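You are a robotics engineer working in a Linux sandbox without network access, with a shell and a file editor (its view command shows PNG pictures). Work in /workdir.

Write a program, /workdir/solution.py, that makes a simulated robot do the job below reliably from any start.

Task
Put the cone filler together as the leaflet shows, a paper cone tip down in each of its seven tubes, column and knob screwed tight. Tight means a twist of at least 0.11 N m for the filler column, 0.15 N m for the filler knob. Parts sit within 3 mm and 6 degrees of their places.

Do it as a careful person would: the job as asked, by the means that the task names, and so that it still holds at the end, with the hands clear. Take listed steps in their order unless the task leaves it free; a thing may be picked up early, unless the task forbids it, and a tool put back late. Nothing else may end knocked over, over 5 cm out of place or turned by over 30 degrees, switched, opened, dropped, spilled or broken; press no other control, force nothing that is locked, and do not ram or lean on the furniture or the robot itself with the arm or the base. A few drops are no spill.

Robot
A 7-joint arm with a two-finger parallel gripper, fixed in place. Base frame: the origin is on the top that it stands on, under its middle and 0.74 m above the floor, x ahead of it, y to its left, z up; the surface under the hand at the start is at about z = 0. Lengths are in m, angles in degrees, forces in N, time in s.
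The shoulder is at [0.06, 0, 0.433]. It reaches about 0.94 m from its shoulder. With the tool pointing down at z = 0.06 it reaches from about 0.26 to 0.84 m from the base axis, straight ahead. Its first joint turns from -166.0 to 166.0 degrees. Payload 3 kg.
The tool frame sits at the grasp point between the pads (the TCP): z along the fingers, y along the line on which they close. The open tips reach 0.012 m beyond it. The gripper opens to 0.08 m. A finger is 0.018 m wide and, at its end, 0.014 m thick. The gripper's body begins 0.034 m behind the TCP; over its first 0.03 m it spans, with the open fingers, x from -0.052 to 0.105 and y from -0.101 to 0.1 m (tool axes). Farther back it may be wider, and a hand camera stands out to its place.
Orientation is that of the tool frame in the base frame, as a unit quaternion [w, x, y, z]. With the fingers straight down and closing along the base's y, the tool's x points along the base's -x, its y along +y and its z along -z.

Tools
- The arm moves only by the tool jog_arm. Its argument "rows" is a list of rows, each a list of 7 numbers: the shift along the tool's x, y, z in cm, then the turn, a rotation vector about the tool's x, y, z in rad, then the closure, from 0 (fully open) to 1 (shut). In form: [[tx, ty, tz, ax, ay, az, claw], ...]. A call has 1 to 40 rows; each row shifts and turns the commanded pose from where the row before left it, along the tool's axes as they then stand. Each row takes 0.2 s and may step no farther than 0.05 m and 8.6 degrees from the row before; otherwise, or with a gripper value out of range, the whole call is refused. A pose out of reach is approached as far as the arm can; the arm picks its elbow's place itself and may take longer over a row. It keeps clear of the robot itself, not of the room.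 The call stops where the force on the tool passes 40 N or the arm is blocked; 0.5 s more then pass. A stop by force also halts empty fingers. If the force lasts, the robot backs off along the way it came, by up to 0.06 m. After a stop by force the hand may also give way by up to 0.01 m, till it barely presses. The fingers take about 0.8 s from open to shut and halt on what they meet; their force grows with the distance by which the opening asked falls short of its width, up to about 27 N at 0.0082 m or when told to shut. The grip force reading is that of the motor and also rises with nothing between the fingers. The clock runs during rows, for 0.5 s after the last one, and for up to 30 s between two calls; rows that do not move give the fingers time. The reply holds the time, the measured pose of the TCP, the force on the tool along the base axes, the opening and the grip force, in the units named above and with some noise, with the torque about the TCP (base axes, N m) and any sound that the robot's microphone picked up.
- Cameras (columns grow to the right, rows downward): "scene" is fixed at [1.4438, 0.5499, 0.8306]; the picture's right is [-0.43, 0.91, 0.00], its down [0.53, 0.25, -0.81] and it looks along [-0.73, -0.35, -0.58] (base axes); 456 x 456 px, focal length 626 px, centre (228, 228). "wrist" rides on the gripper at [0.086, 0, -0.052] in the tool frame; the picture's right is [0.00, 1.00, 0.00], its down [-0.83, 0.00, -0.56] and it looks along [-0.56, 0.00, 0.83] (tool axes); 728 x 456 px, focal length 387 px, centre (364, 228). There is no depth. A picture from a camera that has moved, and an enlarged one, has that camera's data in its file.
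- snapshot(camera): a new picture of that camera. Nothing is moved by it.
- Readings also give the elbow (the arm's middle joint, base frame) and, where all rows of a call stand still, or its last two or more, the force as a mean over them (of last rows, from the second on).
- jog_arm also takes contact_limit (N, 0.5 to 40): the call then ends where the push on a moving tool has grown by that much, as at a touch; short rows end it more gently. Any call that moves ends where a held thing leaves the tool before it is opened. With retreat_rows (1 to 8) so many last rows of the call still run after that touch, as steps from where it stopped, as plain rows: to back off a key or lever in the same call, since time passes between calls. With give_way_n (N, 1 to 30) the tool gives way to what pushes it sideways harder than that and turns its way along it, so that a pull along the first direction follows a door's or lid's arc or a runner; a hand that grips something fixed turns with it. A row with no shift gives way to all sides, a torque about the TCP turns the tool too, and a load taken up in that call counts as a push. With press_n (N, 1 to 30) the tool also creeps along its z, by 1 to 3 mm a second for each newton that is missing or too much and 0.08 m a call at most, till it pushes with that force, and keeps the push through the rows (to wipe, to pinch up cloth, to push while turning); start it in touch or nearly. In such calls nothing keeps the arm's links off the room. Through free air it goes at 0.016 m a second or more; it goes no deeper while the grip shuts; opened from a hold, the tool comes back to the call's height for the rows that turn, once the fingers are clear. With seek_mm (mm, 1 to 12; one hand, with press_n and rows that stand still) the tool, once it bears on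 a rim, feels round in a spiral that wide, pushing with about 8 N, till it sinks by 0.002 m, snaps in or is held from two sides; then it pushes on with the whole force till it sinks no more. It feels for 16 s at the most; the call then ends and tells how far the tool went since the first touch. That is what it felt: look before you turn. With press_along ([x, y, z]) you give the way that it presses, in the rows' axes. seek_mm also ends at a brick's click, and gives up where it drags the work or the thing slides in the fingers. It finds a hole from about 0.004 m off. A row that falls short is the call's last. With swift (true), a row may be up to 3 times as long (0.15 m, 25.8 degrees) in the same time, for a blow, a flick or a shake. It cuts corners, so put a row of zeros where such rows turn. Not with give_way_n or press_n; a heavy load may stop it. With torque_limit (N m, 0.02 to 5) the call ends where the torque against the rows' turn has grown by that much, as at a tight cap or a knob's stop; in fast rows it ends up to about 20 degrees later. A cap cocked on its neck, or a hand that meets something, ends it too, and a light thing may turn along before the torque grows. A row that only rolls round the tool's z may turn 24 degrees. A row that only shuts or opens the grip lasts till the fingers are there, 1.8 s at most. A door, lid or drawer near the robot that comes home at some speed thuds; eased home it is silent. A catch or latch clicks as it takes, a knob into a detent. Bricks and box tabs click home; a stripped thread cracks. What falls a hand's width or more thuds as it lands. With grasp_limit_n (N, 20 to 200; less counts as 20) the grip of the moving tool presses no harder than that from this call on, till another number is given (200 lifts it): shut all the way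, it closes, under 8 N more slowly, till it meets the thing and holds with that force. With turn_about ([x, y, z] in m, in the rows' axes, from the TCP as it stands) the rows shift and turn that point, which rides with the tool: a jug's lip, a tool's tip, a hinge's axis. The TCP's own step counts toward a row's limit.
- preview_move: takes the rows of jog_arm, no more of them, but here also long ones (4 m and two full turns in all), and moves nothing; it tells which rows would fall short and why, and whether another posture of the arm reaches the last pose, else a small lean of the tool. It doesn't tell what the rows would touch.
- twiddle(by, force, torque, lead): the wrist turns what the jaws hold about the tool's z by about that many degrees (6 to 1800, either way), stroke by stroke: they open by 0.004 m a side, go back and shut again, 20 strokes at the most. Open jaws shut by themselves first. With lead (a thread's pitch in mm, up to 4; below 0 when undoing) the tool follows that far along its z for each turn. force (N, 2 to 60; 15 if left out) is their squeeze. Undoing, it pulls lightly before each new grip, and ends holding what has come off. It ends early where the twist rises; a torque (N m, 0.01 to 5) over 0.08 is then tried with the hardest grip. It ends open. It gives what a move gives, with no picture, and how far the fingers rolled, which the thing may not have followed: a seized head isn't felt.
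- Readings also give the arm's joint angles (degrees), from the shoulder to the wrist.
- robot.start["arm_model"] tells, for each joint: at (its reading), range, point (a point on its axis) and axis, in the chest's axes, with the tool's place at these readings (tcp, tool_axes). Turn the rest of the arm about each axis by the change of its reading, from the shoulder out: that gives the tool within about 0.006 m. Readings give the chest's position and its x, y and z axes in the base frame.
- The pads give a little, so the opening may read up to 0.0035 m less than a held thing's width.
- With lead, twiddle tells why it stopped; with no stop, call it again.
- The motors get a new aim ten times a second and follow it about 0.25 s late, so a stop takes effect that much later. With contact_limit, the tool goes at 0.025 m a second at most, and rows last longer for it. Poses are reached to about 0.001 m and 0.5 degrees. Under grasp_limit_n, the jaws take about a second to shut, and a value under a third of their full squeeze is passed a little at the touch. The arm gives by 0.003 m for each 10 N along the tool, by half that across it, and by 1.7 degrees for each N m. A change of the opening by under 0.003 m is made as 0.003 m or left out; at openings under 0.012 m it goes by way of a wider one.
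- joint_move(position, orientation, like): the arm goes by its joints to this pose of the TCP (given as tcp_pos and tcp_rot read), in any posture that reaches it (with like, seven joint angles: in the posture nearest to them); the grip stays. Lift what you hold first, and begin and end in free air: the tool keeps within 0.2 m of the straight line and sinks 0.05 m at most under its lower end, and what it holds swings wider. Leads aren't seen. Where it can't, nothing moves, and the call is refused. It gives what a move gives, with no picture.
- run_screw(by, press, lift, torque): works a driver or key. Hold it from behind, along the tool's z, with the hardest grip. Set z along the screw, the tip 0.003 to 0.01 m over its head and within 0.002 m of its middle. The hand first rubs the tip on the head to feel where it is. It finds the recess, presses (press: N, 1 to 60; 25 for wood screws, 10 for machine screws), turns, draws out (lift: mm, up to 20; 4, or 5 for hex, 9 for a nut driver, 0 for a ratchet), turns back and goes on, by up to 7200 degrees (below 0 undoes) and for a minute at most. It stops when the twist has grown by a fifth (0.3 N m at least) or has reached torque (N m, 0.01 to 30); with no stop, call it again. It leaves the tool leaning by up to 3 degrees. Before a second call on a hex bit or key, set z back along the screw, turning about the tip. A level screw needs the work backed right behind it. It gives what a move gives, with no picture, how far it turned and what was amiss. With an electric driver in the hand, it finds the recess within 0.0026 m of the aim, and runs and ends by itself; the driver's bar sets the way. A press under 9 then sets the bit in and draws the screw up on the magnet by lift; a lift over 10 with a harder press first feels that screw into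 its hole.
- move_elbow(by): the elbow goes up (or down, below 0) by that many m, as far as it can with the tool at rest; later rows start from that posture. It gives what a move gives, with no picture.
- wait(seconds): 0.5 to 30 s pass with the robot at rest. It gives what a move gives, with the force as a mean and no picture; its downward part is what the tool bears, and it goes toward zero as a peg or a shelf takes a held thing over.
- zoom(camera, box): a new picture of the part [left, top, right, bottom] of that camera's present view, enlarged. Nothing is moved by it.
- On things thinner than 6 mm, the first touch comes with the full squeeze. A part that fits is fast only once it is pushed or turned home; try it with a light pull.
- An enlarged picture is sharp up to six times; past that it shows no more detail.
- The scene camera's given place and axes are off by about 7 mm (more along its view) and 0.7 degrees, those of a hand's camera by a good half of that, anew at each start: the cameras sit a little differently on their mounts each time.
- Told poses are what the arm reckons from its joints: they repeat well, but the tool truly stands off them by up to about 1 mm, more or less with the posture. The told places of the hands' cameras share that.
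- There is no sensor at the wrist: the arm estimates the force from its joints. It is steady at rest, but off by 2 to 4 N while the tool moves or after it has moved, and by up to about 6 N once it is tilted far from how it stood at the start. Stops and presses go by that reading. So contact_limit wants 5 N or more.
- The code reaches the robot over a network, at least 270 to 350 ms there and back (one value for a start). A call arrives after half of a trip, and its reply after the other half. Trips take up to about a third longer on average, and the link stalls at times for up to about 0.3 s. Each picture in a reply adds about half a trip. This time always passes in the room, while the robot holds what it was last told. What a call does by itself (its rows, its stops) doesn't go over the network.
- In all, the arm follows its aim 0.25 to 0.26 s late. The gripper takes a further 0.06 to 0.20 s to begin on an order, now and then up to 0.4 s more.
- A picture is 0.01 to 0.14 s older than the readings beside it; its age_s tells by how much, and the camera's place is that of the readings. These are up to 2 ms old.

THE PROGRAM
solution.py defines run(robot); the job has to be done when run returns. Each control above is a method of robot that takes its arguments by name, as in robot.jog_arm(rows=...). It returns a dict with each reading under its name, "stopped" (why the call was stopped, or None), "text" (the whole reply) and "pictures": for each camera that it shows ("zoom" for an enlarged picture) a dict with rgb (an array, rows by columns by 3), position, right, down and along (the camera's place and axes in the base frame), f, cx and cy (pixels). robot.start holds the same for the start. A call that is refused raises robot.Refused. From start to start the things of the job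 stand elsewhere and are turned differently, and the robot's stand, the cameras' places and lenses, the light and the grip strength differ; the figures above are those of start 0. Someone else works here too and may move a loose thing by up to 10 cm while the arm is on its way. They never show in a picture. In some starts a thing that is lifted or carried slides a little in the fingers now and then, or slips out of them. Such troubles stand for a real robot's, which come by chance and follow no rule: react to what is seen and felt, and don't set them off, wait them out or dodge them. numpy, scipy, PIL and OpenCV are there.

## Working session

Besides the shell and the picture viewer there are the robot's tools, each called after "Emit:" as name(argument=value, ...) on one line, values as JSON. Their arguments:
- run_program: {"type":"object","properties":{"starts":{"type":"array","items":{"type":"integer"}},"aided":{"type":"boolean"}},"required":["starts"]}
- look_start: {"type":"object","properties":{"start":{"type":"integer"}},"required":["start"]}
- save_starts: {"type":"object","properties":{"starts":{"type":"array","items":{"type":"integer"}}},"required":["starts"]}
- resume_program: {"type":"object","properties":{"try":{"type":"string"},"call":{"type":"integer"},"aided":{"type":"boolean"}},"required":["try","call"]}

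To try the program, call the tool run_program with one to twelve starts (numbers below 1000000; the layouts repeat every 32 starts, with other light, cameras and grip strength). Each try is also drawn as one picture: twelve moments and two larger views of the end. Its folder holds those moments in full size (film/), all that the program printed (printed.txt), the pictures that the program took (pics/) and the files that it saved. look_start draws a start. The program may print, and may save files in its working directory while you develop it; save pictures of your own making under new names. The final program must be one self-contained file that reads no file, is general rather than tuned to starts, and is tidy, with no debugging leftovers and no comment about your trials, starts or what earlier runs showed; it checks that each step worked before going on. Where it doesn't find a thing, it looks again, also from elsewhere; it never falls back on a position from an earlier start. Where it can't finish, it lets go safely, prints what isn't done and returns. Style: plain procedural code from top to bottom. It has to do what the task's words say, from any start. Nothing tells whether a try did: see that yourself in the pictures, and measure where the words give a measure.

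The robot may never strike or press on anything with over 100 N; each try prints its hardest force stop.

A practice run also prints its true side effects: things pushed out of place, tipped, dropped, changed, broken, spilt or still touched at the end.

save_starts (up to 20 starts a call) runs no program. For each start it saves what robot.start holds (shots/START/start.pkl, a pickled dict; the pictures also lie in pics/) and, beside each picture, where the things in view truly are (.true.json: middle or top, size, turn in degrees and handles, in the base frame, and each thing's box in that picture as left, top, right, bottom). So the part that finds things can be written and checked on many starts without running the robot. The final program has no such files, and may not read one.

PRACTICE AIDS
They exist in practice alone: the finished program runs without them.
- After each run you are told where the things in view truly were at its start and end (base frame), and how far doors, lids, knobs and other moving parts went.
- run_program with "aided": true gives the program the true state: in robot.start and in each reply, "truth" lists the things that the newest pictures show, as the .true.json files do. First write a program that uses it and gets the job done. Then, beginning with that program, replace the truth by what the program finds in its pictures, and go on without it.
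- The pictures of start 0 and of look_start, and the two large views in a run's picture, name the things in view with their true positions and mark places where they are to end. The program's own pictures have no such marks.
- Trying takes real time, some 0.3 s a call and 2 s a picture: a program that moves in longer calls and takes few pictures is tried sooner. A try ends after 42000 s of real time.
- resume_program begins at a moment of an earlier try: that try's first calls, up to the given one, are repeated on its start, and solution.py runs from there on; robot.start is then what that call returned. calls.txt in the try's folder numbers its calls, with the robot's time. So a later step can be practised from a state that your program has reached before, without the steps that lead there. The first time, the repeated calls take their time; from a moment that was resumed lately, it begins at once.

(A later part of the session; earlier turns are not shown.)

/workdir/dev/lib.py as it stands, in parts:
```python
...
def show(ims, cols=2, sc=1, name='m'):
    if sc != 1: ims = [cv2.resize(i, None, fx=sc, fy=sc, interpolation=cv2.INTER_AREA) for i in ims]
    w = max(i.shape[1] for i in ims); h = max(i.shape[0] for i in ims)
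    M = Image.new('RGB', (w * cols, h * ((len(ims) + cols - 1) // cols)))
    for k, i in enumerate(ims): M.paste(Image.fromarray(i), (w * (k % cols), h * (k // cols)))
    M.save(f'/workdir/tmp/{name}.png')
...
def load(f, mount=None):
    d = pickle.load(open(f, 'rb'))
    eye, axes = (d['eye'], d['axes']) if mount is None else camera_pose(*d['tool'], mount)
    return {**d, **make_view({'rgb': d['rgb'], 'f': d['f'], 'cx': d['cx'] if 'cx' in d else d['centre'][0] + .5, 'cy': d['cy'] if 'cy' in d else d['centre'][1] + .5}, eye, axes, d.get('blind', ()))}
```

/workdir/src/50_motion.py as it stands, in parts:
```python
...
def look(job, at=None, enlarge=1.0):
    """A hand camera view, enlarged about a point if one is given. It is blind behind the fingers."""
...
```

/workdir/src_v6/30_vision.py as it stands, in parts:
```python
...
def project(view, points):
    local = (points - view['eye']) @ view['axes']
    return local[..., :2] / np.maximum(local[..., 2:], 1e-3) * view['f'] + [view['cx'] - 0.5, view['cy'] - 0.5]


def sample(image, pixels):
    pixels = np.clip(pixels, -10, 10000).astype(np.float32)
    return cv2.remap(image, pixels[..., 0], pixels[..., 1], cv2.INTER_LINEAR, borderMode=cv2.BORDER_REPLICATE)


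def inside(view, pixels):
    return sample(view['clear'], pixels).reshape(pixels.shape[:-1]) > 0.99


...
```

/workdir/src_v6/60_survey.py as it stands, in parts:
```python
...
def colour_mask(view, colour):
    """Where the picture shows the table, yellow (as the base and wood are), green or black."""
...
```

```bash
cd /workdir; cat runs/050_start46/printed.txt; grep -v '^  ' runs/050_start46/log.txt | cut -c1-330 | head -150
```

```text
Setback: no tube was found
Setback: the tube was dropped on purpose
Setback: the jaws missed the tube
Setback: no tube was found
Setback: the tube is not where it was
Setback: the tube would not go in
Setback: the tube does not seem to sit right
Setback: the tube is not where it was
Setback: no tube was found
Setback: the tube is not where it was
Setback: no tube was found
Setback: the tube is not where it was
Setback: no tube was found
Setback: no tube was found
Not done: tube 6, tube 7, cone 1, cone 2, cone 3, cone 4, cone 5, cone 6, cone 7, dish, knob
way 18.1 0.475 368.3
way 1.0 0.49 494.2
way 16.7 0.49 487.3
way 1.4 0.489 487.3
way 5.7 0.481 159.0
way 2.5 0.125 159.0
way 3.5 0.125 159.0
way 3.6 0.125 159.0
way 0.7 0.23 159.0
way 3.4 0.23 264.0
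way 3.4 0.23 264.0
way 3.4 0.23 264.0
disc [0.94, 0.2, 0.17, 0.16, 0.16, 0.15, 0.1] [[-13.5, -796.6, 0.0]]
dish [0.87, 0.25, 0.24, 0.19, 0.17, 0.17, 0.12] [[81.1, -303.9, 0.0]]
tube [0.35, 0.34, 0.3, 0.27, 0.27, 0.23, 0.22] [[-128.9, -476.6, 6.0], [-129.6, -427.3, 6.0], [212.5, -302.0, 6.0], [202.4, -341.3, 6.0], [230.4, -331.9, 6.0], [-237.6, -269.2, 6.0], [234.4, -618.0, 6.0]]
cone [0.8, 0.76, 0.75, 0.73, 0.71, 0.34, 0.33, 0.3, 0.29, 0.29, 0.29, 0.28] [[242.4, -375.9, 6.0], [198.4, -344.6, 6.0], [251.1, -335.3, 6.0], [207.8, -304.0, 6.0], [259.1, -294.7, 6.0], [240.5, -603.9, 6.0], [-287.5, -353.3, 6.0]]
knob [0.91] [[49.2, -661.9, 0.0]]
column [0.53, 0.28, 0.22] [[249.2, -608.0, 10.0]]
way 5.2 0.311 101.7
way 3.9 0.311 182.7
cone [0.86, 0.85, 0.85, 0.82, 0.82, 0.81, 0.73, 0.27] [[269.8, -253.6, 6.0], [207.1, -304.2, 6.0], [216.4, -262.9, 6.0], [261.1, -294.9, 6.0], [252.5, -335.5, 6.0], [243.2, -376.9, 6.0], [198.5, -345.6, 6.0]]
way 10.6 0.311 119.7
way 7.7 0.268 78.1
stray tube 0.37 [209.0, -711.5, 78.5] False
MARK survey 36 cpu 14
STEP column None
grips [(0.2, [-73.0, 0.0]), (0.3, [-85.0, 0.0]), (0.3, [-61.0, 0.0])]
way 7.5 0.268 27.7
sight column 0.71 [0.1, 0.3, -0.0] [249.3, -607.8, 10.0]
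sight column 0.71 [0.1, 0.0, -0.0] [249.4, -607.8, 10.0]
ends [(0.2, [2.0, -0.0]), (0.4, [14.0, -0.0]), (0.6, [-10.0, -0.0])]
way 3.9 0.282 17.2
lowered [-0.1, 0.0, -0.1]
held column 1 score 0.69 moved [-0.6, 0.5, 0.5] turned [-0.1 -0.1  0. ] offset [0.2, 0.5, 97.7] 
mouth base 0.96 [0.4, -0.1, -0.0] -0.0
lowered [-0.6, 0.3, 0.2]
held column 1 score 0.66 moved [-0.2, -0.0, 0.2] turned [0. 0. 0.] offset [-0.1, 0.5, 97.9] 
mouth base 0.96 [0.1, 0.0, -0.1] 0.0
lowered [-0.5, -0.4, 4.7]
FOOT [-0.5, -0.4, 26.7]
settled [-0.1, 0.2, 26.8]
SEATED column 0.66 [0.3, 0.4, -0.2] -6.8
base 0.87 [0.5, 0.2, -0.1] -0.1
MARK column 77 cpu 19
STEP disc None
grips [(6.5, [-275.0, 14.0]), (7.5, [-275.0, 21.0]), (8.4, [73.0, 21.0])]
way 5.4 0.2 19.5
sight disc 0.94 [-0.5, 0.2, 0.0] [-14.0, -796.5, 0.0]
sight disc 0.92 [-0.0, -0.1, 0.0] [-14.0, -796.6, 0.0]
ends [(0.1, [268.0, 14.0]), (0.4, [217.0, 14.0]), (0.4, [319.0, 14.0])]
way 11.9 0.205 16.4
held disc 1 score 0.84 moved [-0.3, 0.1, 0.5] turned [ 0.  -0.1 -0.1] offset [-5.5, 0.1, 20.1] 
filler seen 0.35 0.97
lowered [0.2, -0.1, -0.1]
lowered [-0.5, -0.7, -0.6]
SEATED disc 0.86 [-0.6, -0.5, 0.8] 0.1
MARK disc 97 cpu 22
STEP tube 0
TROUBLE no tube was found
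MARK trouble97 97 cpu 22
way 1.9 0.475 32.4
way 2.2 0.49 494.2
way 25.4 0.49 487.3
way 4.7 0.489 487.3
way 23.0 0.481 128.8
way 11.8 0.287 119.4
way 13.3 0.287 122.0
filler 0.47 [-0.6, -0.4, 1.1] 0.1
review tube 0 0.12 [-2.5, -3.0, -5.0]
review tube 1 0.14 [-1.5, -2.0, 0.0]
review tube 2 0.13 [-2.0, -2.5, -4.0]
review tube 3 0.09 [0.0, -2.5, -10.0]
review tube 4 0.23 [3.5, 3.5, 21.0]
review tube 5 0.1 [2.5, 2.5, 44.0]
review tube 6 0.16 [-1.5, 3.5, 21.0]
dish [0.87, 0.3, 0.24, 0.19, 0.15] [[81.0, -304.4, 0.0]]
tube [0.73, 0.34, 0.31, 0.29, 0.28, 0.26] [[157.7, -732.5, 6.0], [-133.0, -462.4, 6.0], [-332.3, -704.4, 6.0], [-135.0, -428.4, 6.0], [-147.7, -362.5, 6.0], [211.6, -302.4, 6.0]]
cone [0.77, 0.75, 0.72, 0.67, 0.65, 0.64, 0.63, 0.41, 0.34, 0.3, 0.28, 0.27, 0.24] [[260.3, -294.5, 6.0], [241.6, -376.4, 6.0], [250.9, -335.8, 6.0], [215.6, -263.1, 6.0], [269.0, -253.1, 6.0], [207.6, -303.8, 6.0], [198.3, -345.8, 6.0]]
knob [0.92] [[49.0, -663.1, 0.0]]
way 3.3 0.311 129.0
way 7.9 0.311 92.9
tube [0.82, 0.82, 0.77, 0.26, 0.22, 0.19, 0.17, 0.09, 0.06] [[157.7, -731.8, 6.0], [149.7, -773.1, 6.0], [194.3, -803.8, 6.0], [234.4, -588.5, 6.0], [233.7, -623.9, 6.0], [164.4, -751.7, 6.0], [143.6, -797.1, 6.0]]
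way 9.6 0.311 92.9
way 3.2 0.311 182.4
cone [0.89, 0.89, 0.85, 0.83, 0.81, 0.8, 0.78, 0.17] [[269.5, -253.9, 6.0], [216.2, -263.2, 6.0], [260.1, -294.5, 6.0], [198.2, -345.2, 6.0], [206.8, -304.5, 6.0], [242.2, -376.5, 6.0], [251.5, -335.8, 6.0]]
way 15.0 0.311 75.7
way 7.8 0.202 74.2
stray knob 0.92 [48.3, -662.0, 12.5] False
way 0.9 0.268 75.8
way 6.4 0.268 76.2
stray tube 0.38 [210.6, -710.7, 78.5] False
MARK stock130 130 cpu 34
STEP tube 0
grips [(5.1, [74.0, 14.0]), (5.2, [-106.0, 14.0]), (5.2, [86.0, 14.0])]
way 1.1 0.268 51.6
sight tube 0.82 [0.4, -0.1, -0.0] [158.1, -731.9, 6.0]
sight tube 0.74 [0.2, -0.6, -0.0] [158.3, -732.4, 6.0]
ends [(2.4, [7.0, 14.0]), (2.5, [-5.0, 14.0]), (2.6, [-17.0, 14.0])]
way 10.1 0.285 12.9
lowered [-0.4, -0.7, -0.5]
held tube 1 score 0.68 moved [-0.0, 0.1, -0.5] turned [ 0.1 -0.4  0. ] offset [-24.4, 0.1, 96.6] 
mouth disc 0.89 [-0.8, -1.0, 1.1] 0.1
lowered [1.0, 0.5, -0.3]
held tube 1 score 0.66 moved [-0.1, -0.1, -0.2] turned [ 0.  -0.2  0. ] offset [-24.5, 0.0, 96.4] 
mouth disc 0.86 [-0.5, -0.6, 0.6] 0.1
lowered [0.3, -1.0, 0.2]
lowered [0.1, 0.7, -0.1]
lowered [-0.4, 0.2, 0.8]
SEATED tube 0.68 [-1.2, 0.2, 0.4] -6.6
MARK tube0 152 cpu 36
STEP tube 1
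grips [(7.1, [-263.0, 21.0]), (7.3, [-251.0, 21.0]), (7.6, [-215.0, 21.0])]
way 6.0 0.2 29.7
sight tube 0.79 [-0.2, -0.3, 0.0] [149.5, -773.4, 6.0]
sight tube 0.81 [0.3, -0.1, -0.0] [149.8, -773.5, 6.0]
DROP tube 0.14 0.45 [104.6, -638.3, 180.8]
TROUBLE the tube was dropped on purpose
MARK trouble169 169 cpu 37
way 11.3 0.475 154.8
way 1.0 0.49 494.2
way 15.4 0.49 487.3
way 1.6 0.489 487.3
way 19.8 0.481 127.6
way 11.2 0.287 112.2
way 13.3 0.287 113.3
filler 0.44 [-0.7, -0.5, 1.2] -0.2
review tube 0 0.85 [-1.0, 0.0, 0.0]
review tube 1 0.14 [-2.0, -3.0, 0.0]
review tube 2 0.13 [-2.0, -2.5, -4.0]
review tube 3 0.1 [1.0, -2.0, -12.0]
review tube 4 0.23 [3.5, 3.0, 22.0]
review tube 5 0.11 [1.0, 3.5, 44.0]
review tube 6 0.11 [1.0, -1.5, -1.0]
review cone 0 0.58 [1.5, 1.0, -10.0]
dish [0.85, 0.28, 0.2, 0.15, 0.13] [[80.3, -304.4, 0.0]]
tube [0.73, 0.64, 0.28, 0.26, 0.26, 0.26, 0.26] [[195.0, -804.4, 6.0], [142.9, -814.5, 6.0], [-129.7, -465.1, 6.0], [147.0, -737.8, 6.0], [154.4, -702.4, 6.0], [-130.3, -427.1, 6.0]]
cone [0.76, 0.64, 0.36, 0.34, 0.34, 0.34, 0.32, 0.32, 0.32, 0.3, 0.3, 0.28, 0.26, 0.25] [[242.3, -375.8, 6.0], [197.7, -345.1, 6.0], [250.9, -335.8, 6.0], [-321.1, -547.1, 6.0], [-249.6, -316.4, 6.0], [-126.3, -413.1, 6.0], [-147.7, -423.1, 6.0]]
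knob [0.92, 0.4, 0.33] [[48.3, -662.5, 0.0]]
way 3.8 0.311 128.0
way 2.5 0.311 161.8
tube [0.35, 0.31, 0.22, 0.16, 0.15, 0.11, 0.07, 0.07, 0.06] [[206.6, -722.1, 6.0], [148.5, -740.2, 6.0], [238.5, -595.4, 6.0], [147.3, -771.5, 6.0], [257.9, -625.5, 6.0], [174.6, -732.9, 6.0]]
way 3.6 0.311 161.8
way inf None None
way inf None None
way inf None None
way inf None None
way inf None None
way inf None None
way inf None None
way inf None None
```

```bash
cd /workdir; cat runs/050_start71/printed.txt; grep -v '^  ' runs/050_start71/log.txt | grep -v '^way' | cut -c1-300 | awk '/DROP cone/{f=1} f' | head -120
```

```text
Setback: the tube was dropped on purpose
Setback: the cone was dropped on purpose
Setback: the cone is out of reach
Setback: the cone does not seem to sit right
Setback: no place was found to lay the cone
Setback: no place was found to set the cone down
Setback: no place was found to set the cone down
Setback: no place was found to set the cone down
Setback: no place was found to set the cone down
Not done: tube 3, tube 4, tube 6, cone 3, cone 4, cone 5, cone 6, cone 7, dish, knob
DROP cone 0.14 0.31 [422.6, 179.0, 181.2]
TROUBLE the cone was dropped on purpose
MARK trouble373 373 cpu 58
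filler 0.66 [0.4, 0.3, 0.1] 0.3
review tube 0 0.68 [0.0, 0.5, 0.0]
review tube 1 0.72 [0.0, 0.5, 0.0]
review tube 2 0.75 [1.0, 0.0, 0.0]
review tube 3 0.76 [0.5, 0.5, 0.0]
review tube 4 0.76 [1.0, 0.5, 0.0]
review tube 5 0.79 [0.5, 0.5, 0.0]
review tube 6 0.76 [0.5, 0.0, 0.0]
review cone 0 0.89 [-1.0, -0.5, -1.0]
review cone 1 0.93 [-1.0, 0.5, -1.0]
review cone 2 0.52 [-1.5, -1.0, -11.0]
review cone 3 0.64 [-0.5, -0.5, -10.0]
review cone 4 0.59 [-1.0, -1.0, -9.0]
review cone 5 0.65 [1.0, -1.0, -11.0]
review cone 6 0.62 [1.0, 0.0, -11.0]
dish [0.59, 0.2, 0.16, 0.14, 0.12, 0.12, 0.11] [[260.0, 8.0, 0.0]]
cone [0.69, 0.51, 0.46, 0.33, 0.33, 0.32, 0.31, 0.31, 0.3, 0.29] [[390.7, 187.3, 6.0], [347.4, 218.6, 6.0], [354.7, 166.0, 6.0], [310.7, 197.9, 6.0], [382.7, -190.7, 6.0]]
knob [0.9, 0.4, 0.34, 0.27, 0.26] [[638.7, 156.6, 0.0]]
cone [0.85, 0.79, 0.78, 0.75, 0.2] [[311.5, 197.9, 6.0], [354.8, 165.9, 6.0], [347.5, 219.9, 6.0], [390.8, 187.9, 6.0], [335.5, 202.6, 6.0]]
stray knob 0.89 [639.5, 157.8, 12.5] False
stray cone 0.77 [458.0, 118.0, 4.3] -59
MARK stock402 402 cpu 73
STEP cone 2
cheapest [(25147785.7, [0.48, 0.08, 0.02, -59.5, 30.0]), (138760145.4, [0.48, 0.08, 0.02, -59.5, 35.0])]
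cheapest [(637.7, [0.47, 0.1, 0.01, -59.5, 0.0]), (685.3, [0.46, 0.12, 0.02, -59.5, 15.0])]
TROUBLE the cone is out of reach
MARK trouble403 403 cpu 73
filler 0.66 [0.3, 0.3, 0.1] 0.2
review tube 0 0.66 [-0.5, 0.0, 0.0]
review tube 1 0.7 [0.0, 0.5, 0.0]
review tube 2 0.73 [1.0, 0.0, 0.0]
review tube 3 0.75 [0.5, 0.5, 0.0]
review tube 4 0.74 [0.5, 0.5, 0.0]
review tube 5 0.8 [0.5, 1.0, 0.0]
review tube 6 0.76 [0.5, 0.0, 0.0]
review cone 0 0.91 [-0.5, 0.0, -1.0]
review cone 1 0.94 [-1.0, 0.5, -1.0]
review cone 2 0.48 [-1.5, 0.5, -12.0]
review cone 3 0.63 [-0.5, -0.5, -10.0]
review cone 4 0.58 [-1.0, -1.0, -9.0]
review cone 5 0.65 [0.5, -1.0, -11.0]
review cone 6 0.63 [1.5, 0.0, -12.0]
dish [0.63, 0.21, 0.17, 0.14, 0.13, 0.11, 0.1] [[260.7, 7.3, 0.0]]
cone [0.67, 0.67, 0.62, 0.61, 0.39, 0.35, 0.35, 0.29] [[347.4, 218.6, 6.0], [311.4, 197.3, 6.0], [355.4, 166.6, 6.0], [390.7, 188.0, 6.0], [358.0, -224.7, 6.0]]
knob [0.9, 0.38, 0.38, 0.26] [[638.7, 155.9, 0.0]]
cone [0.85, 0.83, 0.76, 0.75, 0.26] [[311.9, 197.5, 6.0], [355.2, 166.2, 6.0], [391.2, 187.6, 6.0], [347.9, 219.6, 6.0], [455.2, 242.9, 6.0]]
stray knob 0.9 [639.4, 157.6, 12.5] False
stray cone 0.77 [458.2, 118.4, 4.3] -60
MARK stock433 433 cpu 90
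STEP cone 2
grips [(3.5, [6.0, 0.0]), (3.8, [18.0, 0.0]), (3.9, [-6.0, 0.0])]
sight cone 0.9 [0.6, 0.0, -0.0] [391.8, 187.7, 6.0]
sight cone 0.87 [-0.0, 0.0, -0.0] [391.8, 187.7, 6.0]
ends [(2.1, [5.0, 0.0]), (2.1, [-7.0, 0.0]), (2.2, [-19.0, 0.0])]
lowered [0.5, -0.8, 0.3]
held cone 1 score 0.59 moved [-0.7, -0.2, 0.3] turned [-0.1 -0.4  0. ] offset [-1.6, -0.2, 92.5] 
mouth tube 0.86 [0.1, -0.4, 2.0] 14.7
lowered [0.0, 0.1, -0.0]
lowered [-0.7, -0.1, 1.1]
SEATED cone 0.83 [2.3, -1.0, 0.2] 14.7
MARK cone2 453 cpu 92
STEP cone 3
grips [(4.0, [49.0, 0.0]), (4.0, [61.0, 0.0]), (4.5, [73.0, 0.0])]
sight cone 0.82 [0.1, 0.5, -0.0] [347.9, 220.1, 6.0]
sight cone 0.87 [-0.0, -0.4, -0.0] [347.9, 219.7, 6.0]
ends [(2.2, [37.0, 0.0]), (2.3, [49.0, 0.0]), (2.3, [25.0, 0.0])]
lowered [0.1, -0.3, 1.0]
held cone 1 score 0.63 moved [-0.4, -0.2, 0.1] turned [-0.1 -0.3 -0. ] offset [-0.5, -0.2, 92.5] 
mouth tube 0.82 [0.9, 0.4, 0.9] 14.7
lowered [-0.4, 0.2, -0.1]
lowered [-0.6, 0.3, 0.9]
SEATED cone 0.86 [0.0, 0.0, -0.1] 14.7
MARK cone3 474 cpu 94
STEP cone 4
grips [(4.4, [-7.0, 7.0]), (4.4, [5.0, 7.0]), (4.5, [-19.0, 7.0])]
sight cone 0.92 [0.2, -0.0, -0.0] [355.4, 166.2, 6.0]
sight cone 0.89 [0.6, 0.2, 0.0] [356.0, 166.4, 6.0]
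ends [(2.4, [-63.0, 7.0]), (2.4, [-87.0, 7.0]), (2.4, [-75.0, 7.0])]
lowered [-0.8, 0.4, 0.1]
held cone 1 score 0.43 moved [-0.6, -0.3, 0.5] turned [-0.1 -0.4 -0. ] offset [-11.9, -0.3, 92.2] 
mouth tube 0.8 [0.6, 0.4, 0.9] 14.7
lowered [0.9, 0.3, -0.3]
lowered [-0.6, -1.1, 0.3]
SEATED cone 0.98 [-0.4, 0.2, -0.5] 14.7
MARK cone4 495 cpu 97
STEP cone 5
grips [(3.7, [38.0, 14.0]), (3.8, [50.0, 14.0]), (3.8, [26.0, 14.0])]
sight cone 0.85 [0.7, 0.8, -0.0] [312.6, 198.3, 6.0]
sight cone 0.86 [-0.4, -0.3, -0.0] [312.2, 198.0, 6.0]
ends [(2.2, [-15.0, 14.0]), (2.4, [-27.0, 14.0]), (2.4, [-39.0, 14.0])]
lowered [-0.0, 1.0, 0.3]
held cone 1 score 0.41 moved [-0.1, 0.0, 0.2] turned [-0.  0. -0.] offset [-21.8, 0.0, 89.6] 
mouth tube 0.66 [-0.2, 0.5, 0.9] 14.7
lowered [0.5, 0.1, -0.1]
lowered [0.3, 0.1, 0.9]
SEATED cone 0.96 [-0.2, 1.0, -0.5] 14.7
MARK cone5 516 cpu 99
STEP cone 6
cheapest [(31246749.8, [0.48, 0.08, 0.02, -60.0, 30.0]), (146316644.2, [0.48, 0.08, 0.02, -60.0, 35.0])]
cheapest [(0.8, [0.46, 0.12, 0.01, -60.0, 0.0]), (15.1, [0.47, 0.11, 0.01, -60.0, 0.0])]
sight cone 0.83 [-0.4, 0.5, 0.0] [430.6, 166.1, 2.9]
sight cone 0.82 [-1.4, 1.4, 0.0] [429.2, 167.5, 2.9]
cheapest [(102.4, [0.7, -0.03, 0.01, 60.5, 0.0]), (207.0, [0.7, 0.03, 0.01, -59.5, 0.0])]
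cheapest [(1.0, [0.72, 0.01, 0.02, 60.91, 30.0]), (1.4, [0.72, 0.01, 0.02, 60.91, 35.0])]
sight cone 0.91 [1.4, 5.6, -0.4] [675.4, -68.4, 2.9]
sight cone 0.92 [0.0, 0.0, 0.0] [675.4, -68.4, 2.9]
ends [(2.6, [-156.0, -59.0]), (2.9, [-144.0, -59.0]), (3.0, [-168.0, -59.0])]
lowered [-0.4, 0.5, 0.3]
held cone 2 score 0.35 moved [0.9, -0.2, 35.1] turned [  0.  -14.5   0. ] offset [75.9, -0.2, 94.4] SLID
ends [(1.3, [168.0, -44.0]), (1.3, [156.0, -44.0]), (1.4, [144.0, -44.0])]
lowered [-0.2, 0.3, -0.4]
held cone 1 score 0.36 moved [1.9, 0.2, -1.3] turned [-0.   1.  -0.1] offset [77.8, -0.1, 93.1] 
lowered [0.4, 0.6, 0.1]
lowered [-1.4, 0.9, -0.5]
SEATED cone 0.3 [-1.7, 3.7, -0.1] 14.7
TROUBLE the cone does not seem to sit right
MARK trouble562 562 cpu 109
```

```bash
cd /workdir; ls runs/050_start46 | head -40; cat dev/lib.py dev/v.py; ls shots; ls runs | grep -E 'start(14|46)$'
```

```text
000_look.pkl
001_look.pkl
002_look.pkl
003_look.pkl
004_look.pkl
005_look.pkl
006_look.pkl
007_look.pkl
008_look.pkl
009_look.pkl
010_look.pkl
011_look.pkl
012_look.pkl
013_look.pkl
014_look.pkl
015_look.pkl
016_look.pkl
017_look.pkl
018_look.pkl
019_look.pkl
020_look.pkl
021_look.pkl
022_look.pkl
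023_look.pkl
024_look.pkl
025_look.pkl
026_look.pkl
027_look.pkl
028_look.pkl
029_look.pkl
030_look.pkl
031_look.pkl
032_look.pkl
033_look.pkl
034_look.pkl
035_look.pkl
036_look.pkl
037_look.pkl
038_look.pkl
039_look.pkl
import glob, pickle, json, time, sys
from PIL import Image
def log(*a): pass
def mm(v): return np.round(np.asarray(v) * 1000, 1).tolist()
for f in sorted(glob.glob('/workdir/src/[0-9]*.py')): exec(compile(open(f).read(), f, 'exec'))
def overlay(view, items, sc=1):
    im = cv2.resize(view['rgb'], None, fx=sc, fy=sc, interpolation=cv2.INTER_CUBIC)
    for o, p, F in items:
        for u in trace(view, o, np.array(p)[None], F)[0][0]:
            if abs(u).max() < 5000: cv2.circle(im, (int((u[0] + .5) * sc), int((u[1] + .5) * sc)), 1, (0, 255, 255), -1)
    return im
def show(ims, cols=2, sc=1, name='m'):
    if sc != 1: ims = [cv2.resize(i, None, fx=sc, fy=sc, interpolation=cv2.INTER_AREA) for i in ims]
    w = max(i.shape[1] for i in ims); h = max(i.shape[0] for i in ims)
    M = Image.new('RGB', (w * cols, h * ((len(ims) + cols - 1) // cols)))
    for k, i in enumerate(ims): M.paste(Image.fromarray(i), (w * (k % cols), h * (k // cols)))
    M.save(f'/workdir/tmp/{name}.png')
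def truth(i, name):
    return [t for t in json.load(open(f'/workdir/shots/{i % 32}/pics/000_scene.true.json'))['things'] if t['name'] == name]
def load(f, mount=None):
    d = pickle.load(open(f, 'rb'))
    eye, axes = (d['eye'], d['axes']) if mount is None else camera_pose(*d['tool'], mount)
    return {**d, **make_view({'rgb': d['rgb'], 'f': d['f'], 'cx': d['cx'] if 'cx' in d else d['centre'][0] + .5, 'cy': d['cy'] if 'cy' in d else d['centre'][1] + .5}, eye, axes, d.get('blind', ()))}
import sys
from lib import *
fs=sorted(glob.glob(f'/workdir/runs/{sys.argv[1]}*/*look.pkl')); idx=eval(sys.argv[2]) if len(sys.argv)>2 else range(len(fs))
show([pickle.load(open(fs[i],'rb'))['rgb'] for i in idx], int(sys.argv[3]) if len(sys.argv)>3 else 2, float(sys.argv[4]) if len(sys.argv)>4 else 1)
0
1
10
11
12
13
14
15
2
3
4
5
6
7
8
9
042_start14
050_start46
```

Emit:
look_start(start=46)

```text
clock: 0.0
tcp_pos: [0.3506, -0.3964, 0.3343]
tcp_rot: [0.0, 0.0, 1.0, 0.0]
contact_force: [0.0, 0.0, 0.0]
moment: [0.0, 0.0, 0.0]
gripper_width: 0.0799
finger_force: 0.0
joint angles: [-52.4, -1.9, -1.3, 136.4, -0.1, 45.6, -53.7]
elbow: [0.102, -0.058, 0.7522]
chest position: [0.0002, -0.0001, 0.4329]
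chest axes: [[1.0, -0.0002, 0.0], [0.0002, 1.0, 0.0], [0.0, 0.0, 1.0]]
pictures: runs/051_start46/pics/000_scene.png, runs/051_start46/pics/000_wrist.png
```

View /workdir/runs/051_start46/pics/000_scene.png

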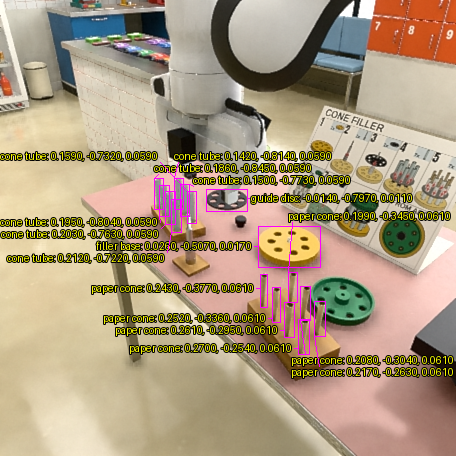

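```bash
cd /workdir/dev; python3 v.py 050_start46 "[0,1,2,3,12,13,14,15]" 2 0.9; grep -E 'look|joint|join' ../runs/050_start46/log.txt | head -12 | cut -c1-150
```

```text
  #3 join t4 [85.3, -595.6, 475.3, -95.3, 15.0] q [-107, 18, 23, 87, -4, 91, 11] F [0.3, 1.6, 0.2] M [-0.09, -0.12, 0.14] w 0.0799 0.1  
  look 0
  #5 join t8 [-66.5, -512.2, 490.1, -95.2, 28.1] q [-108, 14, 6, 90, -5, 105, -6] F [0.9, 0.7, -0.3] M [0.02, -0.1, 0.01] w 0.0799 0.0  
  look 1
  #7 join t13 [84.7, -502.0, 488.9, 54.9, 32.8] q [-100, -22, 16, 141, -26, 38, -121] F [-1.1, 0.5, 0.0] M [-0.23, -0.16, -0.14] w 0.0799 0.1  
  #8 join t14 [114.8, -500.1, 488.9, 84.8, 33.9] q [-82, -23, -1, 146, -17, 25, -155] F [-2.4, -0.2, -0.3] M [0.09, -0.19, 0.21] w 0.0799 0.1  
  look 2
  #10 join t17 [-34.4, -482.7, 480.9, 84.8, 18.2] q [-96, -21, -6, 138, 0, 44, -186] F [-2.3, -0.2, -0.8] M [0.09, -0.17, 0.15] w 0.0799 0.1  
  look 3
  #12 join t21 [24.8, -504.6, 154.4, 86.0, -0.2] q [-99, 24, 4, 135, -4, 22, -177] F [0.0, 0.8, -0.3] M [-0.02, 0.04, 0.1] w 0.0799 0.1  
  #13 join t22 [24.9, -504.3, 124.9, 86.0, -0.2] q [-98, 28, 4, 134, -5, 18, -176] F [0.5, 0.8, -0.1] M [-0.07, 0.06, 0.09] w 0.0799 0.1  
  look 4
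```

View /workdir/tmp/m.png

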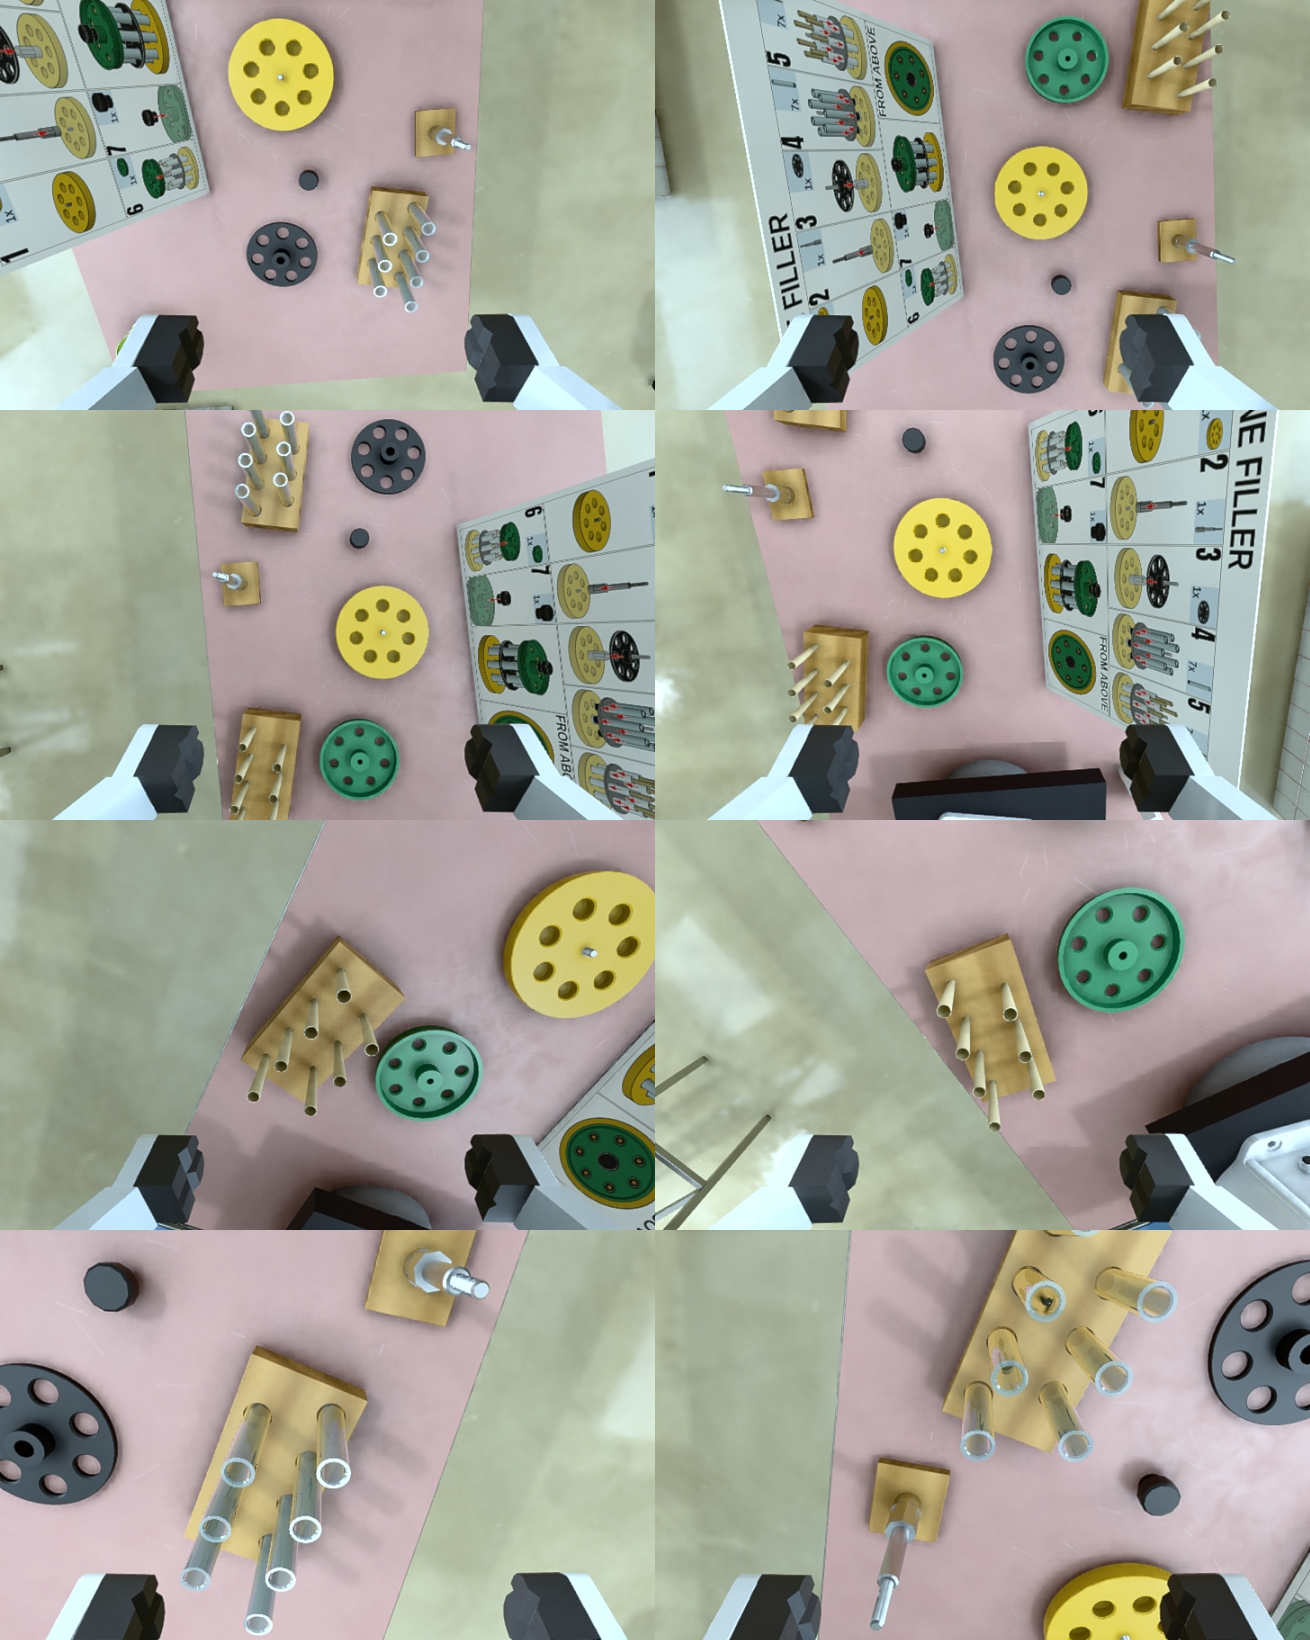

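```bash
cd /workdir/dev; cat > c1.py <<'E'
from lib import *
fs=sorted(glob.glob('/workdir/runs/050_start46/*look.pkl'))
mount=pickle.load(open(fs[13],'rb'))['mount']
vs=[load(fs[i],mount) for i in (0,1,2,3,12,14,15)]
ims=[]
for v in vs[:3]+vs[4:]:
    m=np.dstack([colour_mask(v,'table'),colour_mask(v,'yellow'),colour_mask(v,'black')])
    ims+= [v['rgb'],(m*255).astype(np.uint8)]
show(ims,4,0.5)
for v in vs:
    for p in ([0.175,-0.75,0.022],[0.17,-0.82,0.022],[0.23,-0.32,0.022],[0.12,-0.6,0],[0.026,-0.44,0.022]):
        px=project(v,np.array([[p]]))
        if inside(v,px).all(): print(p, sample(cv2.GaussianBlur(v['rgb'],(0,0),1),px).ravel(), end=' | ')
    print()
E
python3 c1.py
```

```text
[0.175, -0.75, 0.022] [172 155 105] | [0.17, -0.82, 0.022] [220 230 223] | [0.12, -0.6, 0] [188 169 173] | [0.026, -0.44, 0.022] [231 218  90] | 
[0.23, -0.32, 0.022] [151 130  76] | [0.12, -0.6, 0] [181 163 166] | [0.026, -0.44, 0.022] [222 208  78] | 
[0.175, -0.75, 0.022] [163 146  97] | [0.17, -0.82, 0.022] [192 190 160] | [0.23, -0.32, 0.022] [162 142  90] | [0.12, -0.6, 0] [183 165 169] | [0.026, -0.44, 0.022] [215 204  89] | 
[0.23, -0.32, 0.022] [196 193 158] | [0.12, -0.6, 0] [200 179 183] | [0.026, -0.44, 0.022] [236 223  91] | 
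[0.23, -0.32, 0.022] [162 145  97] | [0.026, -0.44, 0.022] [211 206 139] | 
[0.175, -0.75, 0.022] [174 156 110] | [0.17, -0.82, 0.022] [207 189 132] | 
[0.175, -0.75, 0.022] [177 160 114] | [0.17, -0.82, 0.022] [195 179 130] | [0.12, -0.6, 0] [194 175 179] | 
```

View /workdir/tmp/m.png

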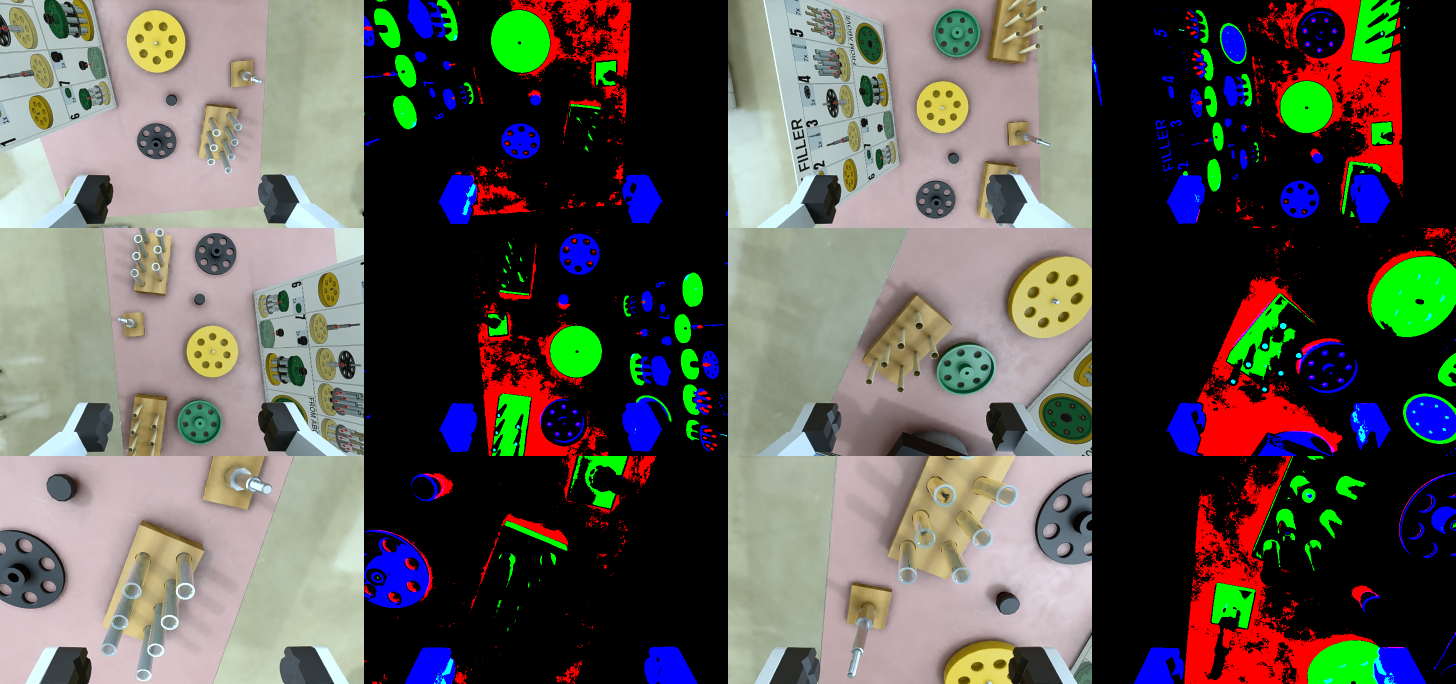

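Emit:
save_starts(starts=[32,33,34,35,36,37,38,39,40,41,42,43,44,45,46,47,64,65,66,67])

```text
shots/32: start.pkl, pics/000_scene.true.json, pics/000_wrist.true.json
shots/33: start.pkl, pics/000_scene.true.json, pics/000_wrist.true.json
shots/34: start.pkl, pics/000_scene.true.json, pics/000_wrist.true.json
shots/35: start.pkl, pics/000_scene.true.json, pics/000_wrist.true.json
shots/36: start.pkl, pics/000_scene.true.json, pics/000_wrist.true.json
shots/37: start.pkl, pics/000_scene.true.json, pics/000_wrist.true.json
shots/38: start.pkl, pics/000_scene.true.json, pics/000_wrist.true.json
shots/39: start.pkl, pics/000_scene.true.json, pics/000_wrist.true.json
shots/40: start.pkl, pics/000_scene.true.json, pics/000_wrist.true.json
shots/41: start.pkl, pics/000_scene.true.json, pics/000_wrist.true.json
shots/42: start.pkl, pics/000_scene.true.json, pics/000_wrist.true.json
shots/43: start.pkl, pics/000_scene.true.json, pics/000_wrist.true.json
shots/44: start.pkl, pics/000_scene.true.json, pics/000_wrist.true.json
shots/45: start.pkl, pics/000_scene.true.json, pics/000_wrist.true.json
shots/46: start.pkl, pics/000_scene.true.json, pics/000_wrist.true.json
shots/47: start.pkl, pics/000_scene.true.json, pics/000_wrist.true.json
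shots/64: start.pkl, pics/000_scene.true.json, pics/000_wrist.true.json
shots/65: start.pkl, pics/000_scene.true.json, pics/000_wrist.true.json
shots/66: start.pkl, pics/000_scene.true.json, pics/000_wrist.true.json
shots/67: start.pkl, pics/000_scene.true.json, pics/000_wrist.true.json
```

Emit:
save_starts(starts=[68,69,70,71,72,73,74,75,76,77,78,79,96,97,98,99,100,101,102,103])

```text
shots/68: start.pkl, pics/000_scene.true.json, pics/000_wrist.true.json
shots/69: start.pkl, pics/000_scene.true.json, pics/000_wrist.true.json
shots/70: start.pkl, pics/000_scene.true.json, pics/000_wrist.true.json
shots/71: start.pkl, pics/000_scene.true.json, pics/000_wrist.true.json
shots/72: start.pkl, pics/000_scene.true.json, pics/000_wrist.true.json
shots/73: start.pkl, pics/000_scene.true.json, pics/000_wrist.true.json
shots/74: start.pkl, pics/000_scene.true.json, pics/000_wrist.true.json
shots/75: start.pkl, pics/000_scene.true.json, pics/000_wrist.true.json
shots/76: start.pkl, pics/000_scene.true.json, pics/000_wrist.true.json
shots/77: start.pkl, pics/000_scene.true.json, pics/000_wrist.true.json
shots/78: start.pkl, pics/000_scene.true.json, pics/000_wrist.true.json
shots/79: start.pkl, pics/000_scene.true.json, pics/000_wrist.true.json
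shots/96: start.pkl, pics/000_scene.true.json, pics/000_wrist.true.json
shots/97: start.pkl, pics/000_scene.true.json, pics/000_wrist.true.json
shots/98: start.pkl, pics/000_scene.true.json, pics/000_wrist.true.json
shots/99: start.pkl, pics/000_scene.true.json, pics/000_wrist.true.json
shots/100: start.pkl, pics/000_scene.true.json, pics/000_wrist.true.json
shots/101: start.pkl, pics/000_scene.true.json, pics/000_wrist.true.json
shots/102: start.pkl, pics/000_scene.true.json, pics/000_wrist.true.json
shots/103: start.pkl, pics/000_scene.true.json, pics/000_wrist.true.json
```

Emit:
save_starts(starts=[104,105,106,107,108,109,110,111,128,129,130,131,132,133,134,135,136,137,138,139])

```text
shots/104: start.pkl, pics/000_scene.true.json, pics/000_wrist.true.json
shots/105: start.pkl, pics/000_scene.true.json, pics/000_wrist.true.json
shots/106: start.pkl, pics/000_scene.true.json, pics/000_wrist.true.json
shots/107: start.pkl, pics/000_scene.true.json, pics/000_wrist.true.json
shots/108: start.pkl, pics/000_scene.true.json, pics/000_wrist.true.json
shots/109: start.pkl, pics/000_scene.true.json, pics/000_wrist.true.json
shots/110: start.pkl, pics/000_scene.true.json, pics/000_wrist.true.json
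shots/111: start.pkl, pics/000_scene.true.json, pics/000_wrist.true.json
shots/128: start.pkl, pics/000_scene.true.json, pics/000_wrist.true.json
shots/129: start.pkl, pics/000_scene.true.json, pics/000_wrist.true.json
shots/130: start.pkl, pics/000_scene.true.json, pics/000_wrist.true.json
shots/131: start.pkl, pics/000_scene.true.json, pics/000_wrist.true.json
shots/132: start.pkl, pics/000_scene.true.json, pics/000_wrist.true.json
shots/133: start.pkl, pics/000_scene.true.json, pics/000_wrist.true.json
shots/134: start.pkl, pics/000_scene.true.json, pics/000_wrist.true.json
shots/135: start.pkl, pics/000_scene.true.json, pics/000_wrist.true.json
shots/136: start.pkl, pics/000_scene.true.json, pics/000_wrist.true.json
shots/137: start.pkl, pics/000_scene.true.json, pics/000_wrist.true.json
shots/138: start.pkl, pics/000_scene.true.json, pics/000_wrist.true.json
shots/139: start.pkl, pics/000_scene.true.json, pics/000_wrist.true.json
```

Emit:
save_starts(starts=[140,141,142,143,160,161,162,163,164,165,166,167,168,169,170,171,172,173,174,175])

```text
shots/140: start.pkl, pics/000_scene.true.json, pics/000_wrist.true.json
shots/141: start.pkl, pics/000_scene.true.json, pics/000_wrist.true.json
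shots/142: start.pkl, pics/000_scene.true.json, pics/000_wrist.true.json
shots/143: start.pkl, pics/000_scene.true.json, pics/000_wrist.true.json
shots/160: start.pkl, pics/000_scene.true.json, pics/000_wrist.true.json
shots/161: start.pkl, pics/000_scene.true.json, pics/000_wrist.true.json
shots/162: start.pkl, pics/000_scene.true.json, pics/000_wrist.true.json
shots/163: start.pkl, pics/000_scene.true.json, pics/000_wrist.true.json
shots/164: start.pkl, pics/000_scene.true.json, pics/000_wrist.true.json
shots/165: start.pkl, pics/000_scene.true.json, pics/000_wrist.true.json
shots/166: start.pkl, pics/000_scene.true.json, pics/000_wrist.true.json
shots/167: start.pkl, pics/000_scene.true.json, pics/000_wrist.true.json
shots/168: start.pkl, pics/000_scene.true.json, pics/000_wrist.true.json
shots/169: start.pkl, pics/000_scene.true.json, pics/000_wrist.true.json
shots/170: start.pkl, pics/000_scene.true.json, pics/000_wrist.true.json
shots/171: start.pkl, pics/000_scene.true.json, pics/000_wrist.true.json
shots/172: start.pkl, pics/000_scene.true.json, pics/000_wrist.true.json
shots/173: start.pkl, pics/000_scene.true.json, pics/000_wrist.true.json
shots/174: start.pkl, pics/000_scene.true.json, pics/000_wrist.true.json
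shots/175: start.pkl, pics/000_scene.true.json, pics/000_wrist.true.json
```

```bash
cd /workdir/dev; cat > c2.py <<'E'
from lib import *
import os
ss=sorted(int(s) for s in os.listdir('/workdir/shots'))
ss.sort(key=lambda s:(s%32,s))
W=[];S=[]
for s in ss:
    d=pickle.load(open(f'/workdir/shots/{s}/start.pkl','rb'))
    w=d['pictures']['wrist']['rgb'].copy(); cv2.putText(w,str(s),(10,60),0,2,(0,0,255),4); W.append(w)
    w=d['pictures']['scene']['rgb'].copy(); cv2.putText(w,str(s),(10,60),0,2,(0,0,255),4); S.append(w)
show(W,12,0.22,'m'); show(S,12,0.3,'m2')
E
python3 c2.py; python3 -c "
import json;print(json.dumps(json.load(open('/workdir/shots/46/pics/000_scene.true.json')))[:1500])"
```

```text
{"time_s": 0.0, "things": [{"name": "filler base", "centre": [0.026, -0.507, 0.017], "size": [0.15, 0.15, 0.034], "yaw": -83.0, "tilt": 0, "foot_top_z": [0.0, 0.034], "box": [258, 226, 320, 267]}, {"name": "guide disc", "centre": [-0.014, -0.797, 0.011], "size": [0.121, 0.124, 0.022], "yaw": -113.0, "tilt": 0, "foot_top_z": [0.0, 0.022], "box": [206, 189, 247, 211]}, {"name": "cone tube", "centre": [0.186, -0.845, 0.059], "size": [0.019, 0.019, 0.105], "yaw": 78.0, "tilt": 0, "foot_top_z": [0.006, 0.111], "box": [154, 178, 163, 209]}, {"name": "paper cone", "centre": [0.243, -0.377, 0.061], "size": [0.012, 0.012, 0.109], "yaw": 77.0, "tilt": 0, "foot_top_z": [0.006, 0.115], "box": [260, 274, 267, 307]}, {"name": "cone tube", "centre": [0.195, -0.804, 0.059], "size": [0.019, 0.019, 0.105], "yaw": 78.0, "tilt": 0, "foot_top_z": [0.006, 0.111], "box": [159, 185, 169, 216]}, {"name": "paper cone", "centre": [0.252, -0.336, 0.061], "size": [0.012, 0.012, 0.109], "yaw": 77.0, "tilt": 0, "foot_top_z": [0.006, 0.115], "box": [272, 287, 280, 322]}, {"name": "cone tube", "centre": [0.203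, -0.763, 0.059], "size": [0.019, 0.019, 0.105], "yaw": 78.0, "tilt": 0, "foot_top_z": [0.006, 0.111], "box": [165, 191, 175, 224]}, {"name": "paper cone", "centre": [0.261, -0.295, 0.061], "size": [0.012, 0.012, 0.109], "yaw": 77.0, "tilt": 0, "foot_top_z": [0.006, 0.115], "box": [284, 302, 294, 337]}, {"name": "cone tube", "centre": [0.212, -0.722, 0.059], "size": [0.019, 0.019, 0.105], "yaw": 78.0, "
```

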